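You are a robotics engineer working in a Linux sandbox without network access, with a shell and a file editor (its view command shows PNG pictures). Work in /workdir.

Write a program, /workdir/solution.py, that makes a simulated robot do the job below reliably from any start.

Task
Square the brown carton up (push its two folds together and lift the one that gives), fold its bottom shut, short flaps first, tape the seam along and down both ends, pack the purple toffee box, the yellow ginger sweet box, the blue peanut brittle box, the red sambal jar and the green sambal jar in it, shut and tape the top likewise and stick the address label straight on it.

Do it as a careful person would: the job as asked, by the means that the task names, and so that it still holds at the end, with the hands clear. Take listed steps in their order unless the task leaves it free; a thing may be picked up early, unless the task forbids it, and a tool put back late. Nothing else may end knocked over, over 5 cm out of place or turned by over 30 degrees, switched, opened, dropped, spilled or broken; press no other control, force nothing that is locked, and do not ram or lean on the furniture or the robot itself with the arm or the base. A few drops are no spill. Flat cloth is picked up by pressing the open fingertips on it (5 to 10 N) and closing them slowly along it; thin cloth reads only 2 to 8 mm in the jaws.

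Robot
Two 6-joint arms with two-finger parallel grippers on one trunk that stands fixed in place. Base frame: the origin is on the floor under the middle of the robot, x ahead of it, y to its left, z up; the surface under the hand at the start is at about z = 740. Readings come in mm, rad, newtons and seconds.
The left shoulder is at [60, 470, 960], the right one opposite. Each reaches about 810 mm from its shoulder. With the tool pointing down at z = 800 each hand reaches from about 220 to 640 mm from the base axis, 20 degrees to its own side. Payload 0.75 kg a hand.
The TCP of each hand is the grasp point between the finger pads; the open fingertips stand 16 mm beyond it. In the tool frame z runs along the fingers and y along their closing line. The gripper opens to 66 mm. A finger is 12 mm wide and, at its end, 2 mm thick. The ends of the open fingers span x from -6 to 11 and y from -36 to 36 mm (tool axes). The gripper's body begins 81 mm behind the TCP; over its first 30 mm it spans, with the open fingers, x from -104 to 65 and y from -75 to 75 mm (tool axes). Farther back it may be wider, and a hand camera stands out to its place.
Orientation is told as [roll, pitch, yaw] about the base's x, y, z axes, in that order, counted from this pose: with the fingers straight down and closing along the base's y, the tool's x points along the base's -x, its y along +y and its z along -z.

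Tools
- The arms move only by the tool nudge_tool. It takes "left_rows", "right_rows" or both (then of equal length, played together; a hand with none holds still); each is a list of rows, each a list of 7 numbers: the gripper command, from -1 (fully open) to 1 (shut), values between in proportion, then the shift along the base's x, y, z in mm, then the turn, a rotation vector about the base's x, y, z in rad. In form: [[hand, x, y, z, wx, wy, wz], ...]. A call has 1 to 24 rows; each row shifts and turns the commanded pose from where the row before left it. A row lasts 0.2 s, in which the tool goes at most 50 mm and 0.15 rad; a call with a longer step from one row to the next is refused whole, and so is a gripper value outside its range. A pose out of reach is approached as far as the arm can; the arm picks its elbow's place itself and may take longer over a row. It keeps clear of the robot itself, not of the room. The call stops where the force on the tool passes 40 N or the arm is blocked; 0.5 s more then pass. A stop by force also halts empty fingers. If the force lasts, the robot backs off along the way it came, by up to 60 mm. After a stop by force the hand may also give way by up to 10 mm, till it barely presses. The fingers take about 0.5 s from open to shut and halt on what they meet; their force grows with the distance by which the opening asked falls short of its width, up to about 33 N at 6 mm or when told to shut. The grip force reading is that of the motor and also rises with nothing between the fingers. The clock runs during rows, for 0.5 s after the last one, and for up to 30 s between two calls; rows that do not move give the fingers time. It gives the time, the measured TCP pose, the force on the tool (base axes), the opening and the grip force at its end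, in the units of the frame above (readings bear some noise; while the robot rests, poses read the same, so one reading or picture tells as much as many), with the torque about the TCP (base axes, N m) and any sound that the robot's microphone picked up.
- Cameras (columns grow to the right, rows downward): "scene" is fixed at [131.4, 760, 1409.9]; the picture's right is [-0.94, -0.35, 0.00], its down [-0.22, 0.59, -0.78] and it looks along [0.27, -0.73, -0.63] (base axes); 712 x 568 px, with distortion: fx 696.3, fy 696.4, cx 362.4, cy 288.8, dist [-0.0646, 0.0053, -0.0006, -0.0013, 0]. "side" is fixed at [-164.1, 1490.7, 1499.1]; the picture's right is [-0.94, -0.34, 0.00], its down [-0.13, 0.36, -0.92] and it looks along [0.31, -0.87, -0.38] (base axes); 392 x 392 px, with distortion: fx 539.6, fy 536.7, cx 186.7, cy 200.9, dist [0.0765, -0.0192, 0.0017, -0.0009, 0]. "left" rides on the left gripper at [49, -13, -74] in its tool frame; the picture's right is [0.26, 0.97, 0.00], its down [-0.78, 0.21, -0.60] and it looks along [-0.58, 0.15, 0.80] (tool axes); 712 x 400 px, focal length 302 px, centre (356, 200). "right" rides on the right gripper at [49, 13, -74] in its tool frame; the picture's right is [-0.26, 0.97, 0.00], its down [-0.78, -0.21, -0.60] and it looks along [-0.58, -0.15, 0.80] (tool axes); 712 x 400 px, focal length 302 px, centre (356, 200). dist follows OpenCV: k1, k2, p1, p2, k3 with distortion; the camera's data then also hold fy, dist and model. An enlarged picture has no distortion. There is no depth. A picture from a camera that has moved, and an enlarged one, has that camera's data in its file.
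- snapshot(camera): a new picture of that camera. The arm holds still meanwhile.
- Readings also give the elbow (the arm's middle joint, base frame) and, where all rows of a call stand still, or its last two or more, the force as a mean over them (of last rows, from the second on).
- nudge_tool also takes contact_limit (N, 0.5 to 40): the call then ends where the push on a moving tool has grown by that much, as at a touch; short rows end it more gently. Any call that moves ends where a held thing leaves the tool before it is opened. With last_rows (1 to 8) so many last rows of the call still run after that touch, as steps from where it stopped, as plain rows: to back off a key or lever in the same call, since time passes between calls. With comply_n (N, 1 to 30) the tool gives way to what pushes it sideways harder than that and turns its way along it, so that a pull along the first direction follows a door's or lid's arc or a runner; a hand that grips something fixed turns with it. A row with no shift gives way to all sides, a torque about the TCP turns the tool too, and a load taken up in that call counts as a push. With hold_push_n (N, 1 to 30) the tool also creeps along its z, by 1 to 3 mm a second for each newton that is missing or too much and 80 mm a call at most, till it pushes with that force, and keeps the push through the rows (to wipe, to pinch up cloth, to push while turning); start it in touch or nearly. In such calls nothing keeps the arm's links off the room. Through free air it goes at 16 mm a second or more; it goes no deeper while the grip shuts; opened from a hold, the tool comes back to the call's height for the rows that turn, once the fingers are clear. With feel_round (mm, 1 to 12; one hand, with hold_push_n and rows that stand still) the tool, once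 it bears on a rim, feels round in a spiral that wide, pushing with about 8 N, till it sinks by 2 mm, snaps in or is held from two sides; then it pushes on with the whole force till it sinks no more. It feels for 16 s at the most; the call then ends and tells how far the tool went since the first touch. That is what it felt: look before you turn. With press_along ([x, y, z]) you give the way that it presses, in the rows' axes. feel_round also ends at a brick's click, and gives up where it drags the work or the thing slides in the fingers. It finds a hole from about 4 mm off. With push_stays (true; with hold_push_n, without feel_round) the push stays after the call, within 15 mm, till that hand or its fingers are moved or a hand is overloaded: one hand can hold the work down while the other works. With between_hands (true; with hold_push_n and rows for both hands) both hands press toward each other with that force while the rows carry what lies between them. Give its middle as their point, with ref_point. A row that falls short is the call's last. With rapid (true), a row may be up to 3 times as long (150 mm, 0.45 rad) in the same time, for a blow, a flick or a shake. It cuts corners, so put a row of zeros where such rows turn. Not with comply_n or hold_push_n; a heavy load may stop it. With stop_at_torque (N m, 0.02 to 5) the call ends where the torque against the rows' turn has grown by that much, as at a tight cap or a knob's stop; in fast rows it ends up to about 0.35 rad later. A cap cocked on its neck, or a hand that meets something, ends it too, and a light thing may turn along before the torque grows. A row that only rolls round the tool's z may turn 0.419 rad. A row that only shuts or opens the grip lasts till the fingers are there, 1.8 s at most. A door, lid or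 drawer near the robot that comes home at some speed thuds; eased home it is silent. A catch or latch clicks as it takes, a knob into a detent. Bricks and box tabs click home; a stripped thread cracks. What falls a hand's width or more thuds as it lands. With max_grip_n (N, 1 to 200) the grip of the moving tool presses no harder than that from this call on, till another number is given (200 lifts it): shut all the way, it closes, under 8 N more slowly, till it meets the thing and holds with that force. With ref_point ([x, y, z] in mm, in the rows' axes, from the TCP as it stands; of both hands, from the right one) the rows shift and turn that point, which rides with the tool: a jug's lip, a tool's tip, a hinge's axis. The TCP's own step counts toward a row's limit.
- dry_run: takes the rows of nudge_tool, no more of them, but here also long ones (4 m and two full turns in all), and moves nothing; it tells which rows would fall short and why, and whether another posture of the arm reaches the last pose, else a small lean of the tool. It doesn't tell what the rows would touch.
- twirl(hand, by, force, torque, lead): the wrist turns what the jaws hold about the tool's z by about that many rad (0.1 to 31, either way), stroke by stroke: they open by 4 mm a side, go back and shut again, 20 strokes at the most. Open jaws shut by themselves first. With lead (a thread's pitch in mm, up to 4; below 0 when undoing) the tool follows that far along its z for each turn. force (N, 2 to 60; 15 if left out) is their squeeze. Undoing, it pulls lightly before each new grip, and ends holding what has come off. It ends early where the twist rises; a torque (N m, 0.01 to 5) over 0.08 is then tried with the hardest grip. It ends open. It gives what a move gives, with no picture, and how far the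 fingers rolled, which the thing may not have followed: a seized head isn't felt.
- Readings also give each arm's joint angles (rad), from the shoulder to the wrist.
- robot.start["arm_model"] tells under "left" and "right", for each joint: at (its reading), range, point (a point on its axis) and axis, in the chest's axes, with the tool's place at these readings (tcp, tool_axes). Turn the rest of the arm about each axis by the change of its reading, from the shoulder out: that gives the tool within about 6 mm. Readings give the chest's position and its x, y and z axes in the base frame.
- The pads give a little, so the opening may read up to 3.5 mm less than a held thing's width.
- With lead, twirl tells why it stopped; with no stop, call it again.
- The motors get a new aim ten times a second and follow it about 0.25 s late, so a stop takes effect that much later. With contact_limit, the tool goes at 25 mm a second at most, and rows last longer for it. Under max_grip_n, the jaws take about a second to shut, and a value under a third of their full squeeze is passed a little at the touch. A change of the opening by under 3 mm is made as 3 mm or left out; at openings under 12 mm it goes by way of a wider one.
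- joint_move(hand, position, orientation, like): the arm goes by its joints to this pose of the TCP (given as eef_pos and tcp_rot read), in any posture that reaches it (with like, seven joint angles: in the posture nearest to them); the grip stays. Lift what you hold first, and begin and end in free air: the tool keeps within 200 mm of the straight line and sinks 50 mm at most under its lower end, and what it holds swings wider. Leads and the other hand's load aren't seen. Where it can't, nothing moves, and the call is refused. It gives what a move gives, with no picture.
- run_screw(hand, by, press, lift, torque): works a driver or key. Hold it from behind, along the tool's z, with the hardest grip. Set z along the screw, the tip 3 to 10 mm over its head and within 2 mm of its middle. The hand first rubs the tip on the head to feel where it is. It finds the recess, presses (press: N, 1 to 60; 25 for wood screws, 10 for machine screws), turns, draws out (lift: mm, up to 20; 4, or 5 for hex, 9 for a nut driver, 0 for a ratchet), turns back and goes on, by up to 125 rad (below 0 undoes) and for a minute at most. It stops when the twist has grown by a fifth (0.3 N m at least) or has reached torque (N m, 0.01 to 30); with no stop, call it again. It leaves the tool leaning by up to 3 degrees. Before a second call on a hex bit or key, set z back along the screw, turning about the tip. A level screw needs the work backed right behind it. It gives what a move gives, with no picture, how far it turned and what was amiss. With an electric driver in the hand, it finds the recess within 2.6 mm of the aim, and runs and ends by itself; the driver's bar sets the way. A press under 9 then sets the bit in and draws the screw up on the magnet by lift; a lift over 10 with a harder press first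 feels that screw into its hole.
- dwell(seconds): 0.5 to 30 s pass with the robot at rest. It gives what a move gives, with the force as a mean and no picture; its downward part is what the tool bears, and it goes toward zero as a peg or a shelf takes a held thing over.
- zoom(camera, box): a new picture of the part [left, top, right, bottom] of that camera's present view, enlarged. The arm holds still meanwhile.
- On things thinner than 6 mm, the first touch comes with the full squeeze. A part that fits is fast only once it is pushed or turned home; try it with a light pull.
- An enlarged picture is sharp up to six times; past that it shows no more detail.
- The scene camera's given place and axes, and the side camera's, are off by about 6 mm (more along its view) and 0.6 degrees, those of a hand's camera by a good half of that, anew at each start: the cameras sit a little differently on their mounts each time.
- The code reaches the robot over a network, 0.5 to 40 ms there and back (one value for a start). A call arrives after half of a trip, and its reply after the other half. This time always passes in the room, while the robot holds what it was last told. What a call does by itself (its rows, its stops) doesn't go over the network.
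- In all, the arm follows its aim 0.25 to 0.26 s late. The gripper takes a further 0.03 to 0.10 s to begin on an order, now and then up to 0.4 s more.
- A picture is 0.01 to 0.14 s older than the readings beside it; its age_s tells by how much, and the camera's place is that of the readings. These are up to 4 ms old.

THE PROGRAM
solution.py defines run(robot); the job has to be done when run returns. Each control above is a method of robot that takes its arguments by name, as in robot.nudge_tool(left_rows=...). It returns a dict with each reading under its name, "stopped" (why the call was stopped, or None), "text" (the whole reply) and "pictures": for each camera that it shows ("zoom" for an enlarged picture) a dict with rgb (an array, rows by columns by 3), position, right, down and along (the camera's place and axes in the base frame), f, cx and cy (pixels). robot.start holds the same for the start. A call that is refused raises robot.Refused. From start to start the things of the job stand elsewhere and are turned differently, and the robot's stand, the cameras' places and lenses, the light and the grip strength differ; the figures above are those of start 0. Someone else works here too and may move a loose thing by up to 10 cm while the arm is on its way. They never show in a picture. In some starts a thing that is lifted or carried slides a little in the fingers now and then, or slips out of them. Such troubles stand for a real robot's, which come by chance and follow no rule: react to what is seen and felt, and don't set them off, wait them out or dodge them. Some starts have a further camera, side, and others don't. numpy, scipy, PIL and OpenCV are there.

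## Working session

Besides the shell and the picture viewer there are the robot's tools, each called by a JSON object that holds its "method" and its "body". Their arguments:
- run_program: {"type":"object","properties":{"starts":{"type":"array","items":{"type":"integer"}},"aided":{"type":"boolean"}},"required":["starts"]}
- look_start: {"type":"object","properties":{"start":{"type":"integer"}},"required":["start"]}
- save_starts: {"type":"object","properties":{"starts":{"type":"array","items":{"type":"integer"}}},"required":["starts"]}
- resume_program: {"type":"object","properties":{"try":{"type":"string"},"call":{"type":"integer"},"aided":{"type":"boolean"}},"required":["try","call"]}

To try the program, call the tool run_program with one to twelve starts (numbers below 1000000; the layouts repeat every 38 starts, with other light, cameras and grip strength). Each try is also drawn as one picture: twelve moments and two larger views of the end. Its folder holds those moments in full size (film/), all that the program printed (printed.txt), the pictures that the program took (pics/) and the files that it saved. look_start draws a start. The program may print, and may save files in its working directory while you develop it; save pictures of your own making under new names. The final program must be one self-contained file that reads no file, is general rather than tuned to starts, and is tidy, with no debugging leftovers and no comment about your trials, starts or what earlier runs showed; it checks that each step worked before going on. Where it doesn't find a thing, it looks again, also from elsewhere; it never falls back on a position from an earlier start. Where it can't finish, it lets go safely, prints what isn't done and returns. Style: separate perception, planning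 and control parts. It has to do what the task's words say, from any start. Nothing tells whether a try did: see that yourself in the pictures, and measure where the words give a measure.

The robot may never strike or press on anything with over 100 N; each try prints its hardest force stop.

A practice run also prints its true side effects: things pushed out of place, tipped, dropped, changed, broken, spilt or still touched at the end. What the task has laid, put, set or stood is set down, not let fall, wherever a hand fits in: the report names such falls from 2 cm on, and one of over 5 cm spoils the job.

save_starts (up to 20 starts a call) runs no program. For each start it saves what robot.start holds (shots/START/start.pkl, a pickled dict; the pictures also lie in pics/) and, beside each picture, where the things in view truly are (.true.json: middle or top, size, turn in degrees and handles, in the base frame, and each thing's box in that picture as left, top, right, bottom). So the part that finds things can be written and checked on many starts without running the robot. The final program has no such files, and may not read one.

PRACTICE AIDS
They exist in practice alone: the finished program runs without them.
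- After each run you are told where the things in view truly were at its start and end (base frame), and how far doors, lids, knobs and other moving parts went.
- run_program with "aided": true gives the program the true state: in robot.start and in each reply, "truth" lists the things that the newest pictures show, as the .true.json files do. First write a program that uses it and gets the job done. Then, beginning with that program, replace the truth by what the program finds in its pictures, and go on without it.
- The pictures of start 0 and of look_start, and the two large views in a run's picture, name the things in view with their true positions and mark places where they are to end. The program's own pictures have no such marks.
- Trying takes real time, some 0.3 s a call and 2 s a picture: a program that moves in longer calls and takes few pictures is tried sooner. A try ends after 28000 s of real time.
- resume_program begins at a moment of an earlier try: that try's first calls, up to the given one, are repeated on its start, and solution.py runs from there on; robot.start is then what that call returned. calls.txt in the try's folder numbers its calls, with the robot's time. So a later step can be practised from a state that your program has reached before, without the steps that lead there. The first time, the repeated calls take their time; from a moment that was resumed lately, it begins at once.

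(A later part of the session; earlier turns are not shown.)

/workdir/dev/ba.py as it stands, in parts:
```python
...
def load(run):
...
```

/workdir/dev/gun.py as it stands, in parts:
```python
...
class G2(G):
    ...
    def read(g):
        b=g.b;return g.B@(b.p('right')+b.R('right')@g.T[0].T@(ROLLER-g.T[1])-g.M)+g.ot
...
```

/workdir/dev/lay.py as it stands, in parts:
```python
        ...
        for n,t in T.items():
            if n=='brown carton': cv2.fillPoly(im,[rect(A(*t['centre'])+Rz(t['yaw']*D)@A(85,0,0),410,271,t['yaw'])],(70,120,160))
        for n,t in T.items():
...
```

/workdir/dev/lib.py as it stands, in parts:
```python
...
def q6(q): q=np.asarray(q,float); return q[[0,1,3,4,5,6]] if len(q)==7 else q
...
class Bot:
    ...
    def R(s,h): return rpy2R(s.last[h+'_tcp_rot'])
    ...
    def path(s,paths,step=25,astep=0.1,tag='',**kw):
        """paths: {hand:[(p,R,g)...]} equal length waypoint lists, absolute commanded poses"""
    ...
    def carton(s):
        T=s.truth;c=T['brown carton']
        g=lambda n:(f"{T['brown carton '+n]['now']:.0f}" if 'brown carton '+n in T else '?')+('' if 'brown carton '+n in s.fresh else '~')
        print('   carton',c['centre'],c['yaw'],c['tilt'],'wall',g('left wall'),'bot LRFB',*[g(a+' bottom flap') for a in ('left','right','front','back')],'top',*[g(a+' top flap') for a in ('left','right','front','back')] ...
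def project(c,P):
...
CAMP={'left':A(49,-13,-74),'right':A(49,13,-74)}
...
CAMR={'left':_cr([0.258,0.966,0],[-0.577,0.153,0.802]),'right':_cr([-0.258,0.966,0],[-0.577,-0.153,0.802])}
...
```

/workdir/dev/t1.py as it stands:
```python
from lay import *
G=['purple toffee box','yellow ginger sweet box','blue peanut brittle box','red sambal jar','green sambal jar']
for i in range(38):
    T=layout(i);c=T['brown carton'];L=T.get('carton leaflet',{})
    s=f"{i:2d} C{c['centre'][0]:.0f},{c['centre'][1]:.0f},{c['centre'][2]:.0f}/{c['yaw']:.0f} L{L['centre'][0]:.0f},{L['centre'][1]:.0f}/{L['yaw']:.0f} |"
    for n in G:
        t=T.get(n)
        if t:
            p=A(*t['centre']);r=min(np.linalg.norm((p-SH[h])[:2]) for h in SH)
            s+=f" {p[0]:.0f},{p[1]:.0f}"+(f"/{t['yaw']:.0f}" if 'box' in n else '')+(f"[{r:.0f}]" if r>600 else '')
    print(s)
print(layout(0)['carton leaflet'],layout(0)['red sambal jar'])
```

```bash
cd /workdir/dev; sed -i "s/T.get('carton leaflet',{})/T.get('carton leaflet',dict(centre=[0,0],yaw=0))/" t1.py; python3 t1.py
```

```text
 0 C365,-15,742/-90 L0,0/0 | 563,90/173[630] 570,3/31[692] 345,196/-42 239,319 368,352
 1 C455,-108,742/-71 L0,0/0 | 378,418/86 557,281/-16 308,73/-8 443,134 292,351
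 2 C337,-20,742/-61 L0,0/0 | 322,398/-110 569,267/-171 552,-2/-112[679] 426,192 231,329
 3 C414,-7,742/-85 L0,0/0 | 335,192/-92 447,317/-151 524,213/12 260,163 258,315
 4 C393,-76,742/-79 L0,0/0 | 389,123/-176 456,285/-115 608,136/156[642] 565,51[656] 321,322
 5 C384,76,742/-90 L0,0/0 | 337,301/-96 416,471/91 462,274/102 565,380 255,310
 6 C424,54,742/-89 L0,0/0 | 296,373/-163 328,241/-37 533,297/-169 247,484 438,317
 7 C372,-102,742/-96 L0,0/0 | 584,219/-150 484,56/103 361,319/117 389,163 299,138
 8 C365,85,742/-90 L0,0/0 | 285,479/-48 498,409/23 307,348/-36 404,423 346,254
 9 C270,-83,742/-71 L0,0/0 | 532,26/106[648] 412,319/168 379,209/-57 245,184 218,349
10 C404,-87,742/-121 L0,0/0 | 356,176/-50 457,298/115 563,210/83 251,119 337,338
11 C439,-113,742/-110 L0,0/0 | 433,137/-166 469,228/12 418,384/-144 593,96[651] 339,273
12 C282,-74,742/-85 L0,0/0 | 408,164/11 547,-104/70[609] 516,76/168[603] 253,191 250,297
13 C359,-17,742/-79 L714,31/-95 | 266,333/169 445,317/28 545,-91/-72[616] 485,196 251,209
14 C365,35,742/-90 L0,0/0 | 400,371/-168 448,280/-87 555,336/47 217,404 237,315
15 C392,-96,742/-87 L0,0/0 | 438,149/-31 385,343/85 613,264/-148 255,226 289,107
16 C381,31,742/-105 L0,0/0 | 433,294/-61 314,312/5 551,180/-35 319,220 249,423
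17 C333,-27,742/-74 L0,0/0 | 252,350/-94 524,93/177 449,206/138 337,174 570,246
18 C328,-35,742/-93 L0,0/0 | 547,267/-78 363,367/105 548,44/119[648] 353,242 234,314
19 C441,-87,742/-94 L0,0/0 | 570,316/-124 499,149/-17 615,86/-154[675] 367,102 440,253
20 C408,31,742/-101 L0,0/0 | 402,324/-82 288,250/74 506,298/124 371,221 423,498
21 C391,25,742/-96 L0,0/0 | 360,397/92 511,232/-31 316,254/-123 414,215 211,415
22 C365,35,742/-90 L0,0/0 | 384,407/53 420,301/19 560,40/58[659] 556,228 242,392
23 C420,-36,742/-76 L0,0/0 | 552,353/-174 457,200/-36 591,193/132 323,144 419,325
24 C363,60,742/-76 L0,0/0 | 313,363/84 486,272/117 585,95/8[645] 386,434 502,397
25 C365,135,742/-90 L0,0/0 | 394,378/-52 579,189/-85 558,445/104 390,479 253,486
26 C465,85,742/-90 L0,0/0 | 489,298/-166 442,471/134 679,365/179[628] 332,299 319,446
27 C339,-8,742/-89 L0,0/0 | 329,332/-118 577,68/116[655] 609,189/-152[617] 327,185 441,231
28 C413,-22,742/-115 L0,0/0 | 336,275/43 448,199/101 550,191/31 248,124 537,334
29 C415,35,742/-90 L0,0/0 | 317,421/-9 586,281/-110 594,120/-84[638] 281,260 366,315
30 C384,-43,742/-93 L0,0/0 | 474,166/-17 488,290/34 630,230/-94[618] 295,144 334,244
31 C345,25,742/-93 L0,0/0 | 391,408/49 430,277/-89 312,236/-160 547,40[650] 287,412
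32 C382,-41,742/-84 L733,45/-94 | 263,171/-160 329,288/-67 556,-81/103[630] 261,389 491,319
33 C412,-54,742/-108 L0,0/0 | 352,207/121 506,371/27 582,159/-83[608] 488,243 340,359
34 C388,52,742/-114 L0,0/0 | 430,390/167 405,276/133 557,260/-33 249,245 272,419
35 C376,137,742/-72 L0,0/0 | 494,465/24 463,353/-132 612,131/93[648] 340,406 613,355
36 C413,-6,742/-103 L0,0/0 | 412,224/92 521,357/-32 604,27/-124[702] 366,360 269,328
37 C315,-52,742/-91 L0,0/0 | 563,-1/-112[688] 511,250/-46 341,223/40 227,219 316,330Traceback (most recent call last):
  File "/workdir/dev/t1.py", line 12, in <module>
    print(layout(0)['carton leaflet'],layout(0)['red sambal jar'])
          ~~~~~~~~~^^^^^^^^^^^^^^^^^^
KeyError: 'carton leaflet'
```

```bash
mkdir -p /workdir/src; cd /workdir/src; cat > 10_geometry.py <<'E'
"""Set up a carton, pack it, tape it and label it with two arms.

The file has five parts: geometry and kinematics, perception, planning, control and the job itself.
Lengths are in mm, angles in rad and forces in N. A pose is a pair (position, rotation matrix).
"""
import itertools

import cv2
import numpy as np
from scipy.spatial import cKDTree
from scipy.spatial.transform import Rotation

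# ======================================================================================================
# Geometry and kinematics
# ======================================================================================================

DEG = np.pi / 180
X, Y, Z = np.eye(3)
TABLE = 740.0
SIDES = ("left", "right")


class Trouble(Exception):
    """A step did not work out."""


def vec(*values):
    return np.array(values, float)


def norm(v):
    return float(np.linalg.norm(v))


def unit(v):
    return np.asarray(v, float) / np.linalg.norm(v)


def flat(v):
    return vec(v[0], v[1], 0)


def at_height(p, z):
    return vec(p[0], p[1], z)


def cross(a, b):
    return np.array([a[1] * b[2] - a[2] * b[1], a[2] * b[0] - a[0] * b[2], a[0] * b[1] - a[1] * b[0]])


def wrap(angle, period=2 * np.pi):
    return (angle + period / 2) % period - period / 2


def rot(v):
    """The matrix of a rotation vector."""
    return cv2.Rodrigues(np.asarray(v, float))[0]


def rotvec(matrix):
    return Rotation.from_matrix(matrix).as_rotvec()


def rot_y(a):
    c, s = np.cos(a), np.sin(a)
    return np.array([[c, 0, s], [0, 1, 0], [-s, 0, c]])


def rot_z(a):
    c, s = np.cos(a), np.sin(a)
    return np.array([[c, -s, 0], [s, c, 0], [0, 0, 1]])


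def heading(yaw):
    return vec(np.cos(yaw), np.sin(yaw), 0)


def mix(a, b, angle):
    """The direction that is turned by the angle from a toward b."""
    return a * np.cos(angle) + b * np.sin(angle)


def frame(z, y=None, x=None):
    """Axes with the given z, and with y or x as near as can be to the one given."""
    z = unit(z)
    if y is None:
        y = cross(z, x)
    y = unit(y - z * (y @ z))
    return np.column_stack([cross(y, z), y, z])


def blend(a, b, t):
    """The pose that lies the share t of the way from a to b."""
    return a[0] + (b[0] - a[0]) * t, rot(rotvec(b[1] @ a[1].T) * t) @ a[1]


def shifted(pose, by):
    return pose[0] + by, pose[1]


def turned(pose, matrix, about):
    return about + matrix @ (pose[0] - about), matrix @ pose[1]


def placed(point, axes, local):
    """The pose with these axes that has its own point `local` at `point`."""
    return point - axes @ local, axes


def box_corners(size):
    return np.array(list(itertools.product((-0.5, 0.5), repeat=3))) * size


UPPER_ARM, FOREARM, WRIST, ELBOW_OFFSET = 305.9, 300.0, 199.8, 0.1965
JOINT_LOW = vec(-3.0, -1.76, 0.42, -3.0, -1.78, -3.0)
JOINT_HIGH = vec(3.0, 1.17, 3.03, 3.0, 2.14, 3.0)
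TIP = vec(2.5, 0, 16)


class Kinematics:
    """One arm. Joint angles are as they are read; `zero` is what the true angles have beyond that."""

    def __init__(self, side):
        self.sign = 1 if side == "right" else -1
        self.shoulder = vec(60, -470 * self.sign, 960)
        self.zero = np.zeros(6)

    def chain(self, q):
        """TCP, tool axes, elbow, wrist and the six joint axes at the true angles q."""
        base = rot_z(self.sign * q[0])
        elbow = self.shoulder + (base @ rot_y(q[1] + ELBOW_OFFSET))[:, 2] * UPPER_ARM
        fore = base @ rot_y(q[1] + q[2])
        wrist = elbow + fore[:, 2] * FOREARM
        rolled = fore @ rot_z(self.sign * q[3])
        tool = rolled @ rot_y(q[4]) @ rot_z(self.sign * q[5])
        axes = [Z * self.sign, base[:, 1], base[:, 1], fore[:, 2] * self.sign, rolled[:, 1], tool[:, 2] * self.sign]
        return wrist + tool[:, 2] * WRIST, tool, elbow, wrist, axes

    def pose(self, q):
        return self.chain(q + self.zero)[:2]

    def read_pose(self, q):
        """The pose that the robot itself reckons from these angles."""
        return self.chain(q)[:2]

    def solutions(self, pose):
        """The joint angles for a pose, with the wrist bent forward and backward; none if out of reach."""
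        reach = pose[0] - pose[1][:, 2] * WRIST - self.shoulder
        d, r = norm(reach), np.hypot(*reach[:2])
        if not 30 < d < UPPER_ARM + FOREARM - 0.1:
            return []
        turn = np.arctan2(reach[1], reach[0])
        upper = np.arctan2(r, reach[2]) - np.arccos((UPPER_ARM ** 2 + d * d - FOREARM ** 2) / (2 * UPPER_ARM * d))
        fore = np.arctan2(r - UPPER_ARM * np.sin(upper), reach[2] - UPPER_ARM * np.cos(upper))
        fore = upper + (fore - upper) % (2 * np.pi)
        m = (rot_z(turn) @ rot_y(fore)).T @ pose[1]
        return [vec(self.sign * turn, upper - ELBOW_OFFSET, fore - upper + ELBOW_OFFSET,
                    self.sign * np.arctan2(b * m[1, 2], b * m[0, 2]), b * np.arccos(np.clip(m[2, 2], -1, 1)),
                    self.sign * np.arctan2(b * m[2, 1], -b * m[2, 0])) - self.zero for b in (1, -1)]

    def nearest(self, start, pose, point=TIP):
        """Angles near `start` that bring the tool's `point` to where the pose has it, and the axes nearly."""
        q, goal = start.copy(), pose[0] + pose[1] @ point
        for _ in range(30):
            p, tool, elbow, wrist, axes = self.chain(q + self.zero)
            p = p + tool @ point
            pivots = (self.shoulder, self.shoulder, elbow, wrist, wrist, wrist)
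            jacobian = np.array([np.r_[cross(a, p - o), 150 * a] for a, o in zip(axes, pivots)]).T
            miss = np.r_[goal - p, 150 * rotvec(pose[1] @ tool.T)]
            pull, normal = jacobian.T @ miss + 50 * (start - q), jacobian.T @ jacobian + 50 * np.eye(6)
            step = np.linalg.solve(normal, pull)
            held = (q <= JOINT_LOW) & (step < 0) | (q >= JOINT_HIGH) & (step > 0)
            if held.any():
                step = np.linalg.solve(normal + np.diag(held * 1e10), pull)
            q = np.clip(q + step * min(1, 0.3 / (np.abs(step).max() + 1e-9)), JOINT_LOW, JOINT_HIGH)
            if np.abs(step).max() < 2e-4:
                break
        return q


def joint_margin(q):
    return float(np.minimum(q - JOINT_LOW, JOINT_HIGH - q).min())


E
cd /workdir/dev; cat > t1.py <<'E'
import sys;sys.path.insert(0,'/workdir/src')
exec(open('/workdir/src/10_geometry.py').read())
import pickle,json
s=pickle.load(open('/workdir/shots/3/start.pkl','rb'))
print(s['left_joint angles'],s['left_eef_pos'],s.keys())
import lib
for h in SIDES:
    k=Kinematics(h);q=lib.q6(s[h+'_joint angles']);p,R=k.pose(q);print(p-s[h+'_eef_pos'],k.solutions((p,R))[0]-q)
    c=s['pictures'][h];C=np.column_stack([c['right'],c['down'],c['along']]);print((R.T@(c['position']-p)).round(2),(R.T@C).round(4).T,c['f'],c['cx'],c['cy'],c.keys())
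for i in (0,5,9):
    s=pickle.load(open(f'/workdir/shots/{i}/start.pkl','rb'));c=s['pictures']['left'];p,R=Kinematics('left').pose(lib.q6(s['left_joint angles']));print((R.T@(c['position']-p)).round(2),R.T@c['along'],c['f'],c['cx'],c['cy'],s['pictures']['scene']['position'],s['pictures']['scene']['rgb'].shape)
E
python3 t1.py; python3 - <<'E'
import pickle,numpy as np,cv2
out,T=pickle.load(open('/workdir/runs/056_start3/cal.pkl','rb'))
ims=[cv2.resize(out[i][2]['rgb'][:,:,::-1],(534,300)) for i in (1,2,5,8)]
cv2.imwrite('/workdir/dev/v.png',np.vstack([np.hstack(ims[:2]),np.hstack(ims[2:])]))
E
```

```text
[0.714, 0.159, 0.0, 1.553, 0.002, 1.45, 0.709] [361.7, 208.8, 1004.8] dict_keys(['stopped', 'text', 'time', 'left_eef_pos', 'left_tcp_rot', 'left_contact_force', 'left_wrist_torque', 'left_grip_width', 'left_finger_force', 'left_joint angles', 'left_elbow', 'right_eef_pos', 'right_tcp_rot', 'right_contact_force', 'right_wrist_torque', 'right_grip_width', 'right_finger_force', 'right_joint angles', 'right_elbow', 'chest position', 'chest axes', 'pictures', 'arm_model'])
[-0.1 -0.7 -0. ] [ 0.  0. -0. -0.  0.  0.]
[ 48.9 -12.3 -75. ] [[ 0.3  1.  -0. ]
 [-0.8  0.2 -0.6]
 [-0.6  0.2  0.8]] 301.5 356.0 200.0 dict_keys(['position', 'right', 'down', 'along', 'f', 'cx', 'cy', 'age_s', 'rgb'])
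[ 0.6  0.  -0. ] [ 0. -0.  0.  0. -0. -0.]
[ 49.5  12.7 -74.5] [[-0.3  1.   0. ]
 [-0.8 -0.2 -0.6]
 [-0.6 -0.2  0.8]] 301.5 356.0 200.0 dict_keys(['position', 'right', 'down', 'along', 'f', 'cx', 'cy', 'age_s', 'rgb'])
[ 48.5 -12.5 -75.3] [-0.6  0.2  0.8] 301.5 356.0 200.0 [ 131.4  760.  1409.9] (568, 712, 3)
[ 48.6 -13.4 -74.2] [-0.6  0.2  0.8] 301.5 356.0 200.0 [  94.4 -392.2 1717.4] (568, 712, 3)
[ 48.6 -12.4 -75.5] [-0.6  0.2  0.8] 301.5 356.0 200.0 [ 614.4  596.2 1643. ] (568, 712, 3)
```

View /workdir/dev/v.png

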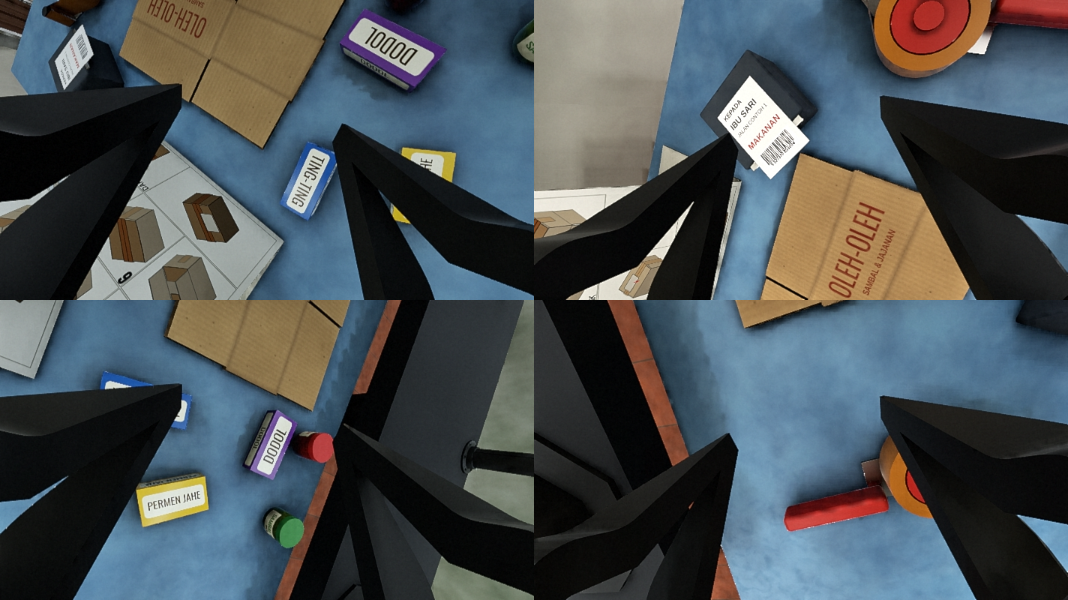

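```bash
cd /workdir/src; cat > 30_planning.py <<'E'
# ======================================================================================================
# Planning
# ======================================================================================================

class Block:
    """An upright box that the arms keep clear of."""

    def __init__(self, centre, size, yaw=0.0):
        self.centre, self.half, self.axes = np.asarray(centre, float), np.asarray(size, float) / 2, rot_z(yaw)

    def distance(self, points):
        beyond = np.abs((points - self.centre) @ self.axes) - self.half
        return np.linalg.norm(np.maximum(beyond, 0), axis=1) + np.minimum(beyond.max(axis=1), 0)


class Cloud:
    """Points seen on something that the arms keep clear of."""

    def __init__(self, points):
        self.tree = cKDTree(points)

    def distance(self, points):
        return self.tree.query(points)[0] - 15


TABLE_BLOCK = Block((600, 0, TABLE - 200), (1000, 3000, 400))
STAND = [Block((0, 0, 700), (260, 1200, 280)), Block((0, 0, 1000), (160, 700, 700))]


def hand_balls(gap):
    """Balls (x, y, z, radius in the tool frame) that cover a hand whose fingers are `gap` apart."""
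    finger = [(2.5, 2, 11, 6), (2.5, 5, -2, 10), (2.5, 9, -20, 13), (2.5, 14, -40, 17), (2.5, 19, -64, 21)]
    body = [(0, 56, -96, 22), (0, -56, -96, 22), (0, 22, -98, 25), (0, -22, -98, 25), (30, 0, -100, 22),
            (55, 9, -85, 17), (55, -9, -85, 17), (-50, 0, -118, 26), (-86, 0, -117, 28), (0, 0, -140, 42),
            (0, 0, -190, 46)]
    return np.array([(x, s * (y + gap / 2), z, r) for x, y, z, r in finger for s in (1, -1)] + body, float)


def hand_clearance(pose, gap, obstacles):
    balls = hand_balls(gap)
    points = pose[0] + balls[:, :3] @ pose[1].T
    return min(float((o.distance(points) - balls[:, 3]).min()) for o in obstacles)


def arm_balls(arm, q):
    """Centres and radii of balls that cover an arm and its load."""
    p, tool, elbow, wrist, _ = arm.chain(q + arm.zero)
    hand = np.vstack([hand_balls(arm.width), arm.load])
    links = [wrist + (elbow - wrist) * t for t in (0.2, 0.4, 0.6, 0.8, 1)] + [(elbow + arm.shoulder) / 2]
    return np.vstack([p + hand[:, :3] @ tool.T, links]), np.r_[hand[:, 3], 42, 42, 44, 46, 55, 50]


def arm_clearance(arm, q, obstacles, other=None):
    """How far the arm stays from the obstacles, and from the balls of the other arm."""
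    points, radii = arm_balls(arm, q)
    least = min(float((o.distance(points) - radii).min()) for o in obstacles)
    if other is not None:
        apart = np.linalg.norm(points[:, None] - other[0][None], axis=2) - radii[:, None] - other[1][None]
        least = min(least, float(apart.min()) - 10)
    return least


def joint_distance(a, b):
    return float(np.abs((a - b) * (1, 1, 0.8, 0.4, 0.5, 0.25)).max())


def plan_route(arm, goal, obstacles, other, wanted=35.0):
    """Joint waypoints that take the arm to `goal` through free air."""
    rng = np.random.default_rng(0)
    ends = [arm_clearance(arm, q, obstacles, other) for q in (arm.q, goal)]

    def free(a, b):
        for t in np.linspace(0, 1, int(joint_distance(a, b) / 0.05) + 2):
            q = a + (b - a) * t
            allowed = min(wanted, *(c - 4 + 60 * joint_distance(q, e) for c, e in zip(ends, (arm.q, goal))))
            if arm_clearance(arm, q, obstacles, other) < allowed:
                return False
        return True

    def raised(q, by):
        return arm.nearest(q, shifted(arm.pose(q), by))

    if free(arm.q, goal):
        return [goal]
    for height in (60, 130, 200, 280):
        first, last = raised(arm.q, Z * height), raised(goal, Z * height)
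        for way in ([first, goal], [last, goal], [first, last, goal]):
            if all(free(a, b) for a, b in zip([arm.q] + way, way)):
                return way
    for attempt in range(150):
        first, last = (raised(q, rng.normal(0, 50, 3) + Z * 90) for q in (arm.q, goal))
        middle = np.clip((first + last) / 2 + rng.normal(0, 0.2 + attempt / 250, 6), JOINT_LOW, JOINT_HIGH)
        way = [first, middle, last, goal]
        if all(free(a, b) for a, b in zip([arm.q] + way, way)):
            return way
    raise Trouble("no free way for an arm")


def posture_for(arm, poses, tolerance=0.12):
    """Joint angles at the first of the poses from which the arm can pass through them all, and their cost."""
    best = (None, np.inf)
    reach = poses[0][0] - poses[0][1][:, 2] * WRIST - arm.shoulder
    within = shifted(poses[0], -unit(reach) * max(0.0, norm(reach) - 590))
    for seed in arm.solutions(within):
        q, first, cost = np.clip(seed, JOINT_LOW, JOINT_HIGH), None, 0.3 * (seed[4] < 0)
        worst = 0.0
        for pose in poses:
            q = arm.nearest(q, pose)
            first = q if first is None else first
            got = arm.pose(q)
            miss = max(norm(rotvec(got[1] @ pose[1].T)), norm(got[0] + got[1] @ TIP - pose[0] - pose[1] @ TIP) / 30)
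            worst = max(worst, np.inf if miss > tolerance else 5 * miss + max(0, 0.25 - joint_margin(q))
                        + 2 * max(0, 0.3 - abs(q[4])))
        if cost + worst < best[1]:
            best = (first, cost + worst)
    return best


E
cat > 40_control.py <<'E'
# ======================================================================================================
# Control
# ======================================================================================================

class Arm(Kinematics):
    """An arm with its readings and with what it has been told."""

    def __init__(self, side):
        super().__init__(side)
        self.side = side
        self.q = self.sent = self.goal = None
        self.bias = np.zeros(6)
        self.depth = 0.0
        self.grip = -1.0
        self.width = self.squeeze = 0.0
        self.force = np.zeros(3)
        self.load = np.zeros((0, 4))

    def read(self, reply):
        self.q = np.delete(np.array(reply[self.side + "_joint angles"], float), 2)
        self.width, self.squeeze = reply[self.side + "_grip_width"], reply[self.side + "_finger_force"]
        self.force = np.array(reply[self.side + "_contact_force"], float)

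    def forget_aim(self):
        self.sent, self.goal, self.bias, self.depth = self.q.copy(), self.q.copy(), np.zeros(6), 0.0

    def open_to(self, gap):
        self.grip = float(np.clip(1 - gap / 33, -1, 1))

    @property
    def now(self):
        return self.pose(self.q)

    @property
    def aim(self):
        return self.pose(self.goal)

    def where(self, point=TIP):
        p, axes = self.now
        return p + axes @ point

    def miss(self, point=TIP):
        """From where a point of the tool is to where it should be."""
        p, axes = self.aim
        return p + axes @ point - self.where(point)


class Rig:
    """Both arms. The joints are soft, so every call ends with a correction for the next one."""

    def __init__(self, robot):
        self.robot = robot
        self.left, self.right = self.arms = [Arm(side) for side in SIDES]
        self.heard = ""
        self.take(robot.start)
        for arm in self.arms:
            arm.forget_aim()

    def other(self, arm):
        return self.right if arm is self.left else self.left

    def take(self, reply):
        for arm in self.arms:
            arm.read(reply)
        self.heard += "".join(line for line in reply["text"].split("\n") if line.startswith("heard"))

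    def wait(self, seconds):
        self.take(self.robot.dwell(seconds=seconds))

    def play(self, ways, pace):
        """Takes the arms through their joint waypoints together, at `pace` mm a row at most."""
        steps = {arm: [arm.sent] for arm in ways}
        for goals in zip(*ways.values()):
            count = max(self._row_count(arm, steps[arm][-1], q, pace) for arm, q in zip(ways, goals))
            for arm, q in zip(ways, goals):
                steps[arm] += list(np.linspace(steps[arm][-1], q, count + 1)[1:])
        for first in range(0, len(next(iter(steps.values()))) - 1, 24):
            rows = {}
            for arm in ways:
                poses = [arm.read_pose(q) for q in steps[arm][first:first + 25]]
                rows[arm.side + "_rows"] = [[arm.grip, *map(float, b[0] - a[0]), *map(float, rotvec(b[1] @ a[1].T))]
                                            for a, b in zip(poses, poses[1:])]
                arm.sent = steps[arm][first:first + 25][-1]
            reply = self.robot.nudge_tool(**rows)
            self.take(reply)
            if reply["stopped"]:
                for arm in ways:
                    arm.forget_aim()
                raise Trouble("an arm was stopped: " + str(reply["stopped"]))

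    @staticmethod
    def _row_count(arm, a, b, pace):
        poses = [arm.read_pose(q) for q in np.linspace(a, b, 9)]
        need = max(max(norm(n[0] - p[0]) / pace, norm(rotvec(n[1] @ p[1].T)) / min(0.14, pace / 200))
                   for p, n in zip(poses, poses[1:]))
        return max(1, int(np.ceil(8 * need)), int(np.ceil(np.abs(a - b).max() / 0.2)))

    @staticmethod
    def _command(arm, q):
        return np.clip(q + arm.bias, JOINT_LOW - (0.04, 0.04, 0.13, 0.04, 0.04, 0.04), JOINT_HIGH + 0.04)

    def swing(self, ways, pace=46):
        """Moves through free air by joint waypoints."""
        for arm, way in ways.items():
            arm.bias, arm.depth, arm.goal = arm.bias * (0, 0.5, 0.5, 0, 0, 0), 0.0, way[-1]
        self.play({arm: [self._command(arm, q) for q in way] for arm, way in ways.items()}, pace)
        for arm in ways:
            self._correct(arm, TIP, None)

    def follow(self, paths, pace=25, push=None, point=TIP):
        """Moves the tools through poses. `push` maps an arm to a direction and the force to keep along it."""
        push, ways = push or {}, {}
        for arm, poses in paths.items():
            if arm not in push:
                arm.depth = 0.0
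            ways[arm] = []
            for pose in poses:
                arm.goal = arm.nearest(arm.goal, pose, point)
                deeper = arm.nearest(arm.goal, shifted(pose, push[arm][0] * arm.depth), point) if arm in push else arm.goal
                ways[arm].append(self._command(arm, deeper))
        self.play(ways, pace)
        for arm in paths:
            self._correct(arm, point, push.get(arm))

    @staticmethod
    def _correct(arm, point, push):
        goal, miss = arm.goal, arm.miss(point)
        if push is not None:
            along, newtons = push
            goal = arm.nearest(goal, shifted(arm.aim, -along * (miss @ along)), point)
            give = 1.6 - 0.9 * abs(along[2])
            arm.depth = float(np.clip(arm.depth + np.clip((newtons + arm.force @ along) * give, -12, 9), -25, 70))
        elif arm.force @ unit(miss + 1e-9) < -22:
            return
        arm.bias = np.clip(arm.bias + 0.8 * (goal - arm.q), -0.14, 0.14)

    def line(self, goals, pace=25, **options):
        """Moves the tools straight to their poses."""
        count = max(max(norm(pose[0] - arm.aim[0]) / 40, norm(rotvec(pose[1] @ arm.aim[1].T)) / 0.25)
                    for arm, pose in goals.items())
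        shares = np.linspace(0, 1, int(count) + 2)[1:]
        self.follow({arm: [blend(arm.aim, pose, t) for t in shares] for arm, pose in goals.items()}, pace, **options)

    def settle(self, *arms, within=2.0, tries=4, point=TIP):
        """Corrects until the tools are where they should be."""
        for _ in range(tries):
            off = [arm for arm in arms if norm(arm.miss(point)) > within or np.abs(arm.goal - arm.q).max() > within / 60]
            if not off:
                return
            self.follow({arm: [arm.aim] for arm in off}, point=point)

    def set_fingers(self, gaps):
        """Opens or shuts fingers while the tools stand still."""
        for arm, gap in gaps.items():
            arm.open_to(gap)
        self.play({arm: [arm.sent] * 2 for arm in gaps}, 25)


E
cd /workdir/dev; cat > mksurvey.py <<'E'
for f in ('10_geometry','30_planning','40_control'): exec(open(f'/workdir/src/{f}.py').read())
import lib,pickle
np.set_printoptions(precision=2,suppress=True,linewidth=200)
rng=np.random.default_rng(2)
OB=[TABLE_BLOCK,*STAND,Block((760,55,800),(300,480,200)),Block((800,55,900),(260,480,240)),Block((500,0,770),(700,1500,100))]
gx,gy=np.meshgrid(np.arange(220,760,45.),np.arange(-760,660,45.));G=np.c_[gx.ravel(),gy.ravel(),0*gx.ravel()+740]
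G=G[~((G[:,0]>630)&(abs(G[:,1]-55)<220))]
def cam(a,q,x):
    p,R=a.chain(q+x[:6])[:2];C=R@lib.CAMR[a.side];return p+R@lib.CAMP[a.side]+C@x[6:9],C@rot(x[9:12])
def see(P,C):
    d=(G-P)@C;u=356+301.5*d[:,0]/d[:,2];v=200+301.5*d[:,1]/d[:,2]
    fing=(v>125)&(abs(u-350)<30+(v-125)*.75)
    return u,v,(d[:,2]>50)&(u>8)&(u<704)&(v>8)&(v<392)&~fing&(np.linalg.norm(d,axis=1)<520)
sig=np.r_[[2*DEG]*6,[3]*3,[.4*DEG]*3,[.1*DEG]*6]
out={}
for side in SIDES:
    a=Arm(side);a.width=0;sg=-a.sign;cands=[];work=[]
    while len(cands)<500 or len(work)<80:
        p=vec(rng.uniform(220,600),sg*rng.uniform(-100,680),rng.uniform(760,1120))
        R=rot(np.r_[rng.uniform(-.9,.9,2),0])@rot_z(rng.uniform(-3,3))@lib.R0;S=a.solutions((p,R))
        if not S or joint_margin(S[0])<.1 or abs(S[0][3])>1.7 or S[0][4]<.35: continue
        q=S[0]
        if p[2]<950 and sg*p[1]<480 and len(work)<80: work.append(q)
        pts,r=arm_balls(a,q)
        if arm_clearance(a,q,OB)<55 or (sg*pts[:,1]-r).min()<25: continue
        u,v,ok=see(*cam(a,q,np.zeros(12)))
        if ok.sum()<35: continue
        J=[]
        for k in range(12):
            x=np.zeros(12);x[k]=sig[k]*1e-3;P,C=cam(a,q,x);P0,C0=cam(a,q,0*x);d=(G-P0)@C0@C.T;H=P+d*((740-P[2])/d[:,2])[:,None];J.append((H-G)[:,:2]*1e3)
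        J=np.stack(J,-1);J=np.concatenate([J,J[...,:6]*.05],-1)
        w=ok/(np.linalg.norm(G-P0,axis=1)/302*1.2)**2
        cands.append((q,J,w))
    W=[]
    for q in work:
        f=lambda x:(lambda t:np.r_[t[0],t[1][:,2]*60,t[1][:,1]*60])(a.chain(q+x));W.append(np.column_stack([(f(np.eye(6)[k]*sig[k]*1e-3)-f(np.zeros(6)))*1e3 for k in range(6)]))
    W=np.vstack(W);zone=(sg*G[:,1]>-60)&(G[:,0]<700)&(sg*G[:,1]<(600 if side=='left' else 700))
    def cost(ids):
        n=12+6*len(ids);H=np.eye(n);S=np.zeros((len(G),2,n));ws=np.zeros(len(G));cnt=np.zeros(len(G))
        for i,c in enumerate(ids):
            q,J,w=cands[c];ix=np.r_[0:12,12+6*i:18+6*i];H[np.ix_(ix,ix)]+=np.einsum('g,gai,gaj->ij',w,J,J);S[:,:,ix]+=J*w[:,None,None];ws+=w;cnt+=w>0
        k=ws>0;T=(S[k]/np.sqrt(ws[k])[:,None,None]).reshape(-1,n);H-=T.T@T;C=np.linalg.inv(H)[:6,:6]
        e=np.sqrt(np.trace(W@C@W.T)/len(work));cov=(np.maximum(3-cnt[zone],0)**2).mean()
        return e+cov*4,e,cov
    ids=list(rng.choice(len(cands),10,replace=False))
    for it in range(2):
        for i in range(10):
            ids[i]=min(list(rng.choice(len(cands),200))+[ids[i]],key=lambda c:cost(ids[:i]+[c]+ids[i+1:])[0])
        print(side,cost(ids))
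    Q=[cands[c][0] for c in ids];home=vec(.7,.1,1.6,0,1.45,.7)
    def ok(p,q):
        return all(arm_clearance(a,t,OB)>40 and (sg*arm_balls(a,t)[0][:,1]-arm_balls(a,t)[1]).min()>15 for t in np.linspace(p,q,12))
    N=[home]+Q;Dm=np.array([[np.abs(p-q).max()+(0 if ok(p,q) else 20) for q in N] for p in N]);best=None
    for t in range(60000):
        o=rng.permutation(10)+1 if t%3000==0 else cur.copy()
        i,j=sorted(rng.choice(11,2,replace=False));o[i:j]=o[i:j][::-1];c=Dm[np.r_[0,o[:-1]],o].sum()
        if t%3000==0 or c<cc: cur,cc=o,c
        if best is None or c<best[0]: best=(c,o.copy())
    print(best);out[side]=np.round([N[i] for i in best[1]],2)
    for q in out[side]: print(tuple(float(x) for x in q),a.pose(q)[0])
pickle.dump(out,open('survey.pkl','wb'))
E
time python3 mksurvey.py
```

```text
left (np.float64(16.302378900381512), np.float64(15.77073333076126), np.float64(0.13291139240506328))
left (np.float64(15.971456001848862), np.float64(15.768924356279243), np.float64(0.05063291139240506))
(np.float64(29.07109331825515), array([ 5,  8, 10,  3,  1,  2,  6,  7,  4,  9]))
(0.36, 0.23, 1.72, 0.98, 1.22, 1.45) [ 407.85  172.57 1004.94]
(-0.07, -0.55, 2.46, 0.75, 0.51, 2.19) [ 381.57  425.9  1021.84]
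(-0.6, 0.27, 1.73, 0.91, 0.91, 1.58) [527.79 639.14 969.31]
(-0.09, 0.03, 2.0, 1.04, 1.09, 1.29) [ 452.89  352.06 1003.77]
(0.32, 0.23, 1.63, 0.4, 1.55, 0.61) [382.57 281.15 975.41]
(0.17, 0.15, 1.94, 0.54, 1.51, -0.04) [328.49 319.88 944.33]
(0.02, 0.67, 1.26, -0.24, 1.93, -0.89) [445.16 506.77 907.21]
(-0.91, 0.46, 1.74, 0.35, 1.74, -0.28) [293.25 660.02 895.99]
(-0.11, -0.26, 2.56, 0.92, 1.29, -1.7) [243.85 336.64 941.78]
(-0.09, 0.65, 1.1, -0.11, 1.81, -2.71) [499.62 531.07 927.81]
right (np.float64(16.354787067669648), np.float64(15.453688166570746), np.float64(0.22527472527472528))
right (np.float64(16.244424950169012), np.float64(15.45321615896022), np.float64(0.1978021978021978))
(np.float64(31.455593582618246), array([ 4,  8, 10,  9,  3,  1,  7,  2,  5,  6]))
(0.29, -0.37, 2.48, -0.56, 0.5, 0.3) [ 374.88 -429.13  947.6 ]
(0.34, -0.56, 2.33, -0.83, 1.15, -1.07) [ 332.04 -516.52 1049.75]
(0.31, 0.47, 1.0, -0.64, 1.95, -2.05) [ 502.36 -444.69 1075.06]
(-0.19, 0.28, 1.55, -0.14, 1.65, -2.87) [ 412.65 -566.12  968.35]
(0.27, 0.93, 0.77, 0.59, 1.83, -2.13) [ 515.38 -232.48  900.29]
(0.05, 0.36, 1.85, 0.8, 1.5, -1.63) [ 383.3  -310.67  920.9 ]
(0.38, 0.39, 1.25, 0.32, 1.77, 0.01) [ 423.74 -258.38 1011.31]
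(0.15, 0.04, 2.08, 0.94, 1.3, 0.57) [ 347.11 -269.37  976.04]
(-0.09, 0.39, 1.2, 0.43, 1.81, 0.86) [ 484.11 -427.02 1033.52]
(0.3, 0.15, 1.66, -0.02, 1.17, 2.64) [ 469.49 -347.18  979.48]
real	1m7.135s
user	2m3.224s
sys	0m0.167s
```

```bash
cd /workdir/dev; sed -i 's/^sig=np.r_\[\[2\*DEG\]\*6/sig=np.r_[.15*DEG,[2*DEG]*5/; s/home=vec(.7,.1,1.6,0,1.45,.7)/home=vec(.4,.1,1.6,0,1.45,.4)/; s/zone=(sg\*G\[:,1\]>-60)/zone=(sg*G[:,1]>-150)/; s/return e+cov\*4/return e+cov*1.5/' mksurvey.py; python3 mksurvey.py
```

```text
left (np.float64(1.9710037612770122), np.float64(1.4990936489174616), np.float64(0.3146067415730337))
left (np.float64(1.7858247321876146), np.float64(1.4740269793786258), np.float64(0.20786516853932585))
(np.float64(11.065783031879617), array([ 4,  5, 10,  1,  8,  2,  7,  9,  6,  3]))
(0.14, 0.34, 1.62, 0.23, 1.74, 0.05) [380.53 379.49 944.43]
(-0.64, 0.08, 1.67, 0.74, 1.56, 0.82) [ 424.82  573.67 1055.25]
(-1.01, -0.14, 2.53, 1.14, 1.3, 0.89) [314.44 546.22 952.29]
(0.36, 0.23, 1.72, 0.98, 1.22, 1.45) [ 407.85  172.57 1004.94]
(-0.07, -0.55, 2.46, 0.75, 0.51, 2.19) [ 381.57  425.9  1021.84]
(0.1, 0.72, 1.11, 0.35, 1.85, 2.65) [484.5  361.22 909.  ]
(0.45, 0.85, 0.78, -0.09, 1.93, 2.25) [502.36 274.98 913.58]
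(0.48, 0.68, 0.77, 0.92, 1.88, 1.62) [ 421.54  111.06 1070.09]
(0.51, 0.81, 0.58, 0.14, 1.71, 0.43) [536.61 171.77 979.82]
(0.37, -0.12, 2.52, 1.39, 0.67, -2.5) [309.87 242.17 913.24]
right (np.float64(2.1971900757312195), np.float64(1.558576214345081), np.float64(0.42574257425742573))
right (np.float64(2.169754524191527), np.float64(1.545992147953903), np.float64(0.4158415841584158))
(np.float64(9.606136903337275), array([ 6,  2,  1,  9,  4,  8,  7, 10,  5,  3]))
(0.32, 0.67, 0.89, 0.72, 1.81, 0.55) [ 482.34 -195.2  1014.87]
(0.45, 0.76, 1.2, 0.87, 1.78, 0.83) [ 392.41 -143.53  921.62]
(0.15, 0.04, 2.08, 0.94, 1.3, 0.57) [ 347.11 -269.37  976.04]
(0.25, -0.23, 1.96, -0.09, 1.49, 0.99) [ 326.46 -420.44 1019.78]
(0.29, -0.37, 2.48, -0.56, 0.5, 0.3) [ 374.88 -429.13  947.6 ]
(0.34, -0.56, 2.33, -0.83, 1.15, -1.07) [ 332.04 -516.52 1049.75]
(-0.32, -0.25, 2.48, 0.58, 0.87, -1.29) [ 318.31 -467.44  901.83]
(0.31, 0.47, 1.0, -0.64, 1.95, -2.05) [ 502.36 -444.69 1075.06]
(0.36, 0.14, 1.36, -0.02, 1.38, -2.41) [ 484.33 -314.47 1077.  ]
(0.27, 0.93, 0.77, 0.59, 1.83, -2.13) [ 515.38 -232.48  900.29]
```

```bash
cd /workdir/src; cat > 20_perception.py <<'E'
# ======================================================================================================
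# Perception
# ======================================================================================================

class View:
    """A picture without distortion, and the place of its camera."""

    def __init__(self, picture, source, arm=None):
        self.source, self.q = source, None if arm is None else arm.q.copy()
        self.rgb = np.ascontiguousarray(picture["rgb"], np.uint8)
        self.focal = vec(picture["f"], picture.get("fy") or picture["f"])
        self.centre = vec(picture["cx"], picture["cy"]) - 0.5
        if picture.get("dist") is not None:
            lens = np.array([[self.focal[0], 0, self.centre[0]], [0, self.focal[1], self.centre[1]], [0, 0, 1]])
            self.rgb = cv2.undistort(self.rgb, lens, np.asarray(picture["dist"], float))
        axes = np.column_stack([picture["right"], picture["down"], picture["along"]])
        self.told = np.asarray(picture["position"], float), Rotation.from_matrix(axes).as_matrix()
        self.place, self.axes = self.told

    def corrected(self, errors, arm=None):
        """The camera's pose, given its errors: shift and turn on its mount, then the zeros of the arm's joints."""
        place, axes = self.told
        if arm is not None:
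            read, true = arm.read_pose(self.q), arm.read_pose(self.q + errors[6:])
            change = true[1] @ read[1].T
            place, axes = true[0] + change @ (place - read[0]), change @ axes
        return place + axes @ errors[:3], axes @ rot(errors[3:6])

    def project(self, points):
        """Pixels and depths of points."""
        local = (points - self.place) @ self.axes
        return self.centre + self.focal * local[..., :2] / np.maximum(local[..., 2:], 1.0), local[..., 2]

    def sights(self, pixels):
        """Unit directions, in the camera's own axes, of pixels."""
        rays = np.c_[(pixels - self.centre) / self.focal, np.ones(len(pixels))]
        return rays / np.linalg.norm(rays, axis=1)[:, None]


E
cat > 50_job.py <<'E'
# ======================================================================================================
# The job
# ======================================================================================================

SURVEY = {
    "left": [(0.14, 0.34, 1.62, 0.23, 1.74, 0.05), (-0.64, 0.08, 1.67, 0.74, 1.56, 0.82),
             (-1.01, -0.14, 2.53, 1.14, 1.3, 0.89), (0.36, 0.23, 1.72, 0.98, 1.22, 1.45),
             (-0.07, -0.55, 2.46, 0.75, 0.51, 2.19), (0.1, 0.72, 1.11, 0.35, 1.85, 2.65),
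             (0.45, 0.85, 0.78, -0.09, 1.93, 2.25), (0.48, 0.68, 0.77, 0.92, 1.88, 1.62),
             (0.51, 0.81, 0.58, 0.14, 1.71, 0.43), (0.37, -0.12, 2.52, 1.39, 0.67, -2.5)],
    "right": [(0.32, 0.67, 0.89, 0.72, 1.81, 0.55), (0.45, 0.76, 1.2, 0.87, 1.78, 0.83),
              (0.15, 0.04, 2.08, 0.94, 1.3, 0.57), (0.25, -0.23, 1.96, -0.09, 1.49, 0.99),
              (0.29, -0.37, 2.48, -0.56, 0.5, 0.3), (0.34, -0.56, 2.33, -0.83, 1.15, -1.07),
              (-0.32, -0.25, 2.48, 0.58, 0.87, -1.29), (0.31, 0.47, 1.0, -0.64, 1.95, -2.05),
              (0.36, 0.14, 1.36, -0.02, 1.38, -2.41), (0.27, 0.93, 0.77, 0.59, 1.83, -2.13)]}
UNSEEN = [Block((760, 55, 800), (300, 480, 200)), Block((800, 55, 900), (260, 480, 240)),
          Block((500, 0, 770), (700, 1500, 100))]


class Job:
    def __init__(self, robot):
        self.rig = Rig(robot)
        self.left, self.right = self.rig.arms

    def survey(self):
        rig = self.rig
        for arm in rig.arms:
            arm.open_to(0)
            other = rig.other(arm)
            rig.swing({arm: plan_route(arm, vec(*SURVEY[arm.side][0]), [TABLE_BLOCK] + STAND + UNSEEN, arm_balls(other, other.q))})
        self.raw = []
        for k in range(10):
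            rig.swing({arm: [vec(*SURVEY[arm.side][k])] for arm in rig.arms})
            rig.wait(0.5)
            for arm in rig.arms:
                self.raw.append(View(rig.robot.snapshot(camera=arm.side)["pictures"][arm.side], arm.side, arm))
            if k in (2, 6):
                self.raw.append(View(rig.robot.snapshot(camera="scene")["pictures"]["scene"], "scene"))

    STEPS = ("survey",)
E
cd /workdir/dev; cat > build.sh <<'E'
#!/bin/bash
cd /workdir; cat src/[0-9]*.py > dev/sol.py; python3 -c "import ast;ast.parse(open('dev/sol.py').read())"
E
cat > wrap.py <<'E'
"""development wrapper: counts calls, keeps the truth, pickles the job after each step"""
import sys,pickle,time,traceback,glob
import sol
from sol import *
np.set_printoptions(precision=1,suppress=True,linewidth=170)
TRUTH={};FRESH=set()
class Proxy:
    def __init__(s,r,n=0): s._r=r;s.n=n;s.start=r.start;s.Refused=r.Refused;s.t=r.start.get('time',0);s.note(r.start)
    def note(s,o):
        if 'truth' in o:
            FRESH.clear()
            for t in o['truth']: TRUTH[t['name']]=t;FRESH.add(t['name'])
        s.t=o.get('time',s.t);return o
    def __getattr__(s,k):
        f=getattr(s._r,k)
        def g(**kw):
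            s.n+=1;o=s.note(f(**kw))
            ex=[l for l in o['text'].split('\n') if 'reach' in l or 'short' in l or l.startswith('heard') and 'rip' not in l]
            if o.get('stopped') or ex: print(f'  [{s.n}]',o.get('stopped') or '',' / '.join(ex)[:200])
            return o
        return g
def save(job,name):
    r=job.rig.robot;held=[o for o in vars(job).values() if getattr(o,'robot',None) is r]
    for o in held: o.robot=None
    pickle.dump((job,r.n,TRUTH),open(f'st_{name}.pkl','wb'))
    for o in held: o.robot=r
def load(spec):
    run,name=spec.split(':');return pickle.load(open(glob.glob(f'/workdir/runs/{run}*/st_{name}.pkl')[0],'rb'))
def tcarton():
    T=TRUTH;c=T.get('brown carton')
    if not c: return ''
    g=lambda n:(f"{T['brown carton '+n]['now']:.0f}" if 'brown carton '+n in T else '?')+('' if 'brown carton '+n in FRESH else '~')
    return f"T{[int(x) for x in c['centre']]} {c['yaw']:.0f}/{c['tilt']} w{g('left wall')},{g('right wall')} B "+' '.join(g(a+' bottom flap') for a in ('left','right','front','back'))+' T '+' '.join(g(a+' top flap') for a in ('left','right','front','back'))
def main(robot,resume=None,until=None,then=None,steps=None):
    sys.stdout=open('log.txt','w',buffering=1);t0=time.time();todo=list(Job.STEPS)
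    if resume:
        job,n,T=load(resume);TRUTH.update(T);p=Proxy(robot,n)
        for o in vars(job).values():
            if hasattr(o,'robot'): o.robot=p
        name=resume.split(':')[1]
        if name in todo: todo=todo[todo.index(name)+1:]
    else: p=Proxy(robot);job=Job(p)
    if steps is not None: todo=steps
    sol.DEV=sys.modules[__name__];sol.JOB=job
    try:
        for name in todo:
            getattr(job,name)();save(job,name);print(f'== {name} call {p.n} sim {p.t:.0f} real {time.time()-t0:.0f}',tcarton())
            if name==until: break
        if then: then(job);save(job,'then');print('== then',p.n)
    except Exception:
        print(traceback.format_exc()[-900:]);save(job,'fail');print('== fail',p.n)
        for c in ('scene',): p.snapshot(camera=c);print(tcarton())
E
cat > ../solution.py <<'E'
import sys;sys.path.insert(0,'/workdir/dev')
from wrap import *
def test(job):
    rig=job.rig;rng=np.random.default_rng(0);R0=np.diag([-1.,1,-1])
    for k in range(3):
        P={a:(vec(rng.uniform(280,480),-a.sign*rng.uniform(180,420),rng.uniform(900,960)),rot(rng.normal(0,.25,3))@R0) for a in rig.arms}
        rig.swing({a:[posture_for(a,[P[a]],.5)[0]] for a in rig.arms})
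        for i in range(9):
            print(k,i,*[f"{a.miss()} {(a.goal-a.q)/DEG} b{a.bias/DEG}" for a in rig.arms])
            rig.line({a:shifted(a.aim,-Z*50*(i==4)) for a in rig.arms})
def run(robot): main(robot,then=test)
E
bash build.sh
```

```text
(no output)
```

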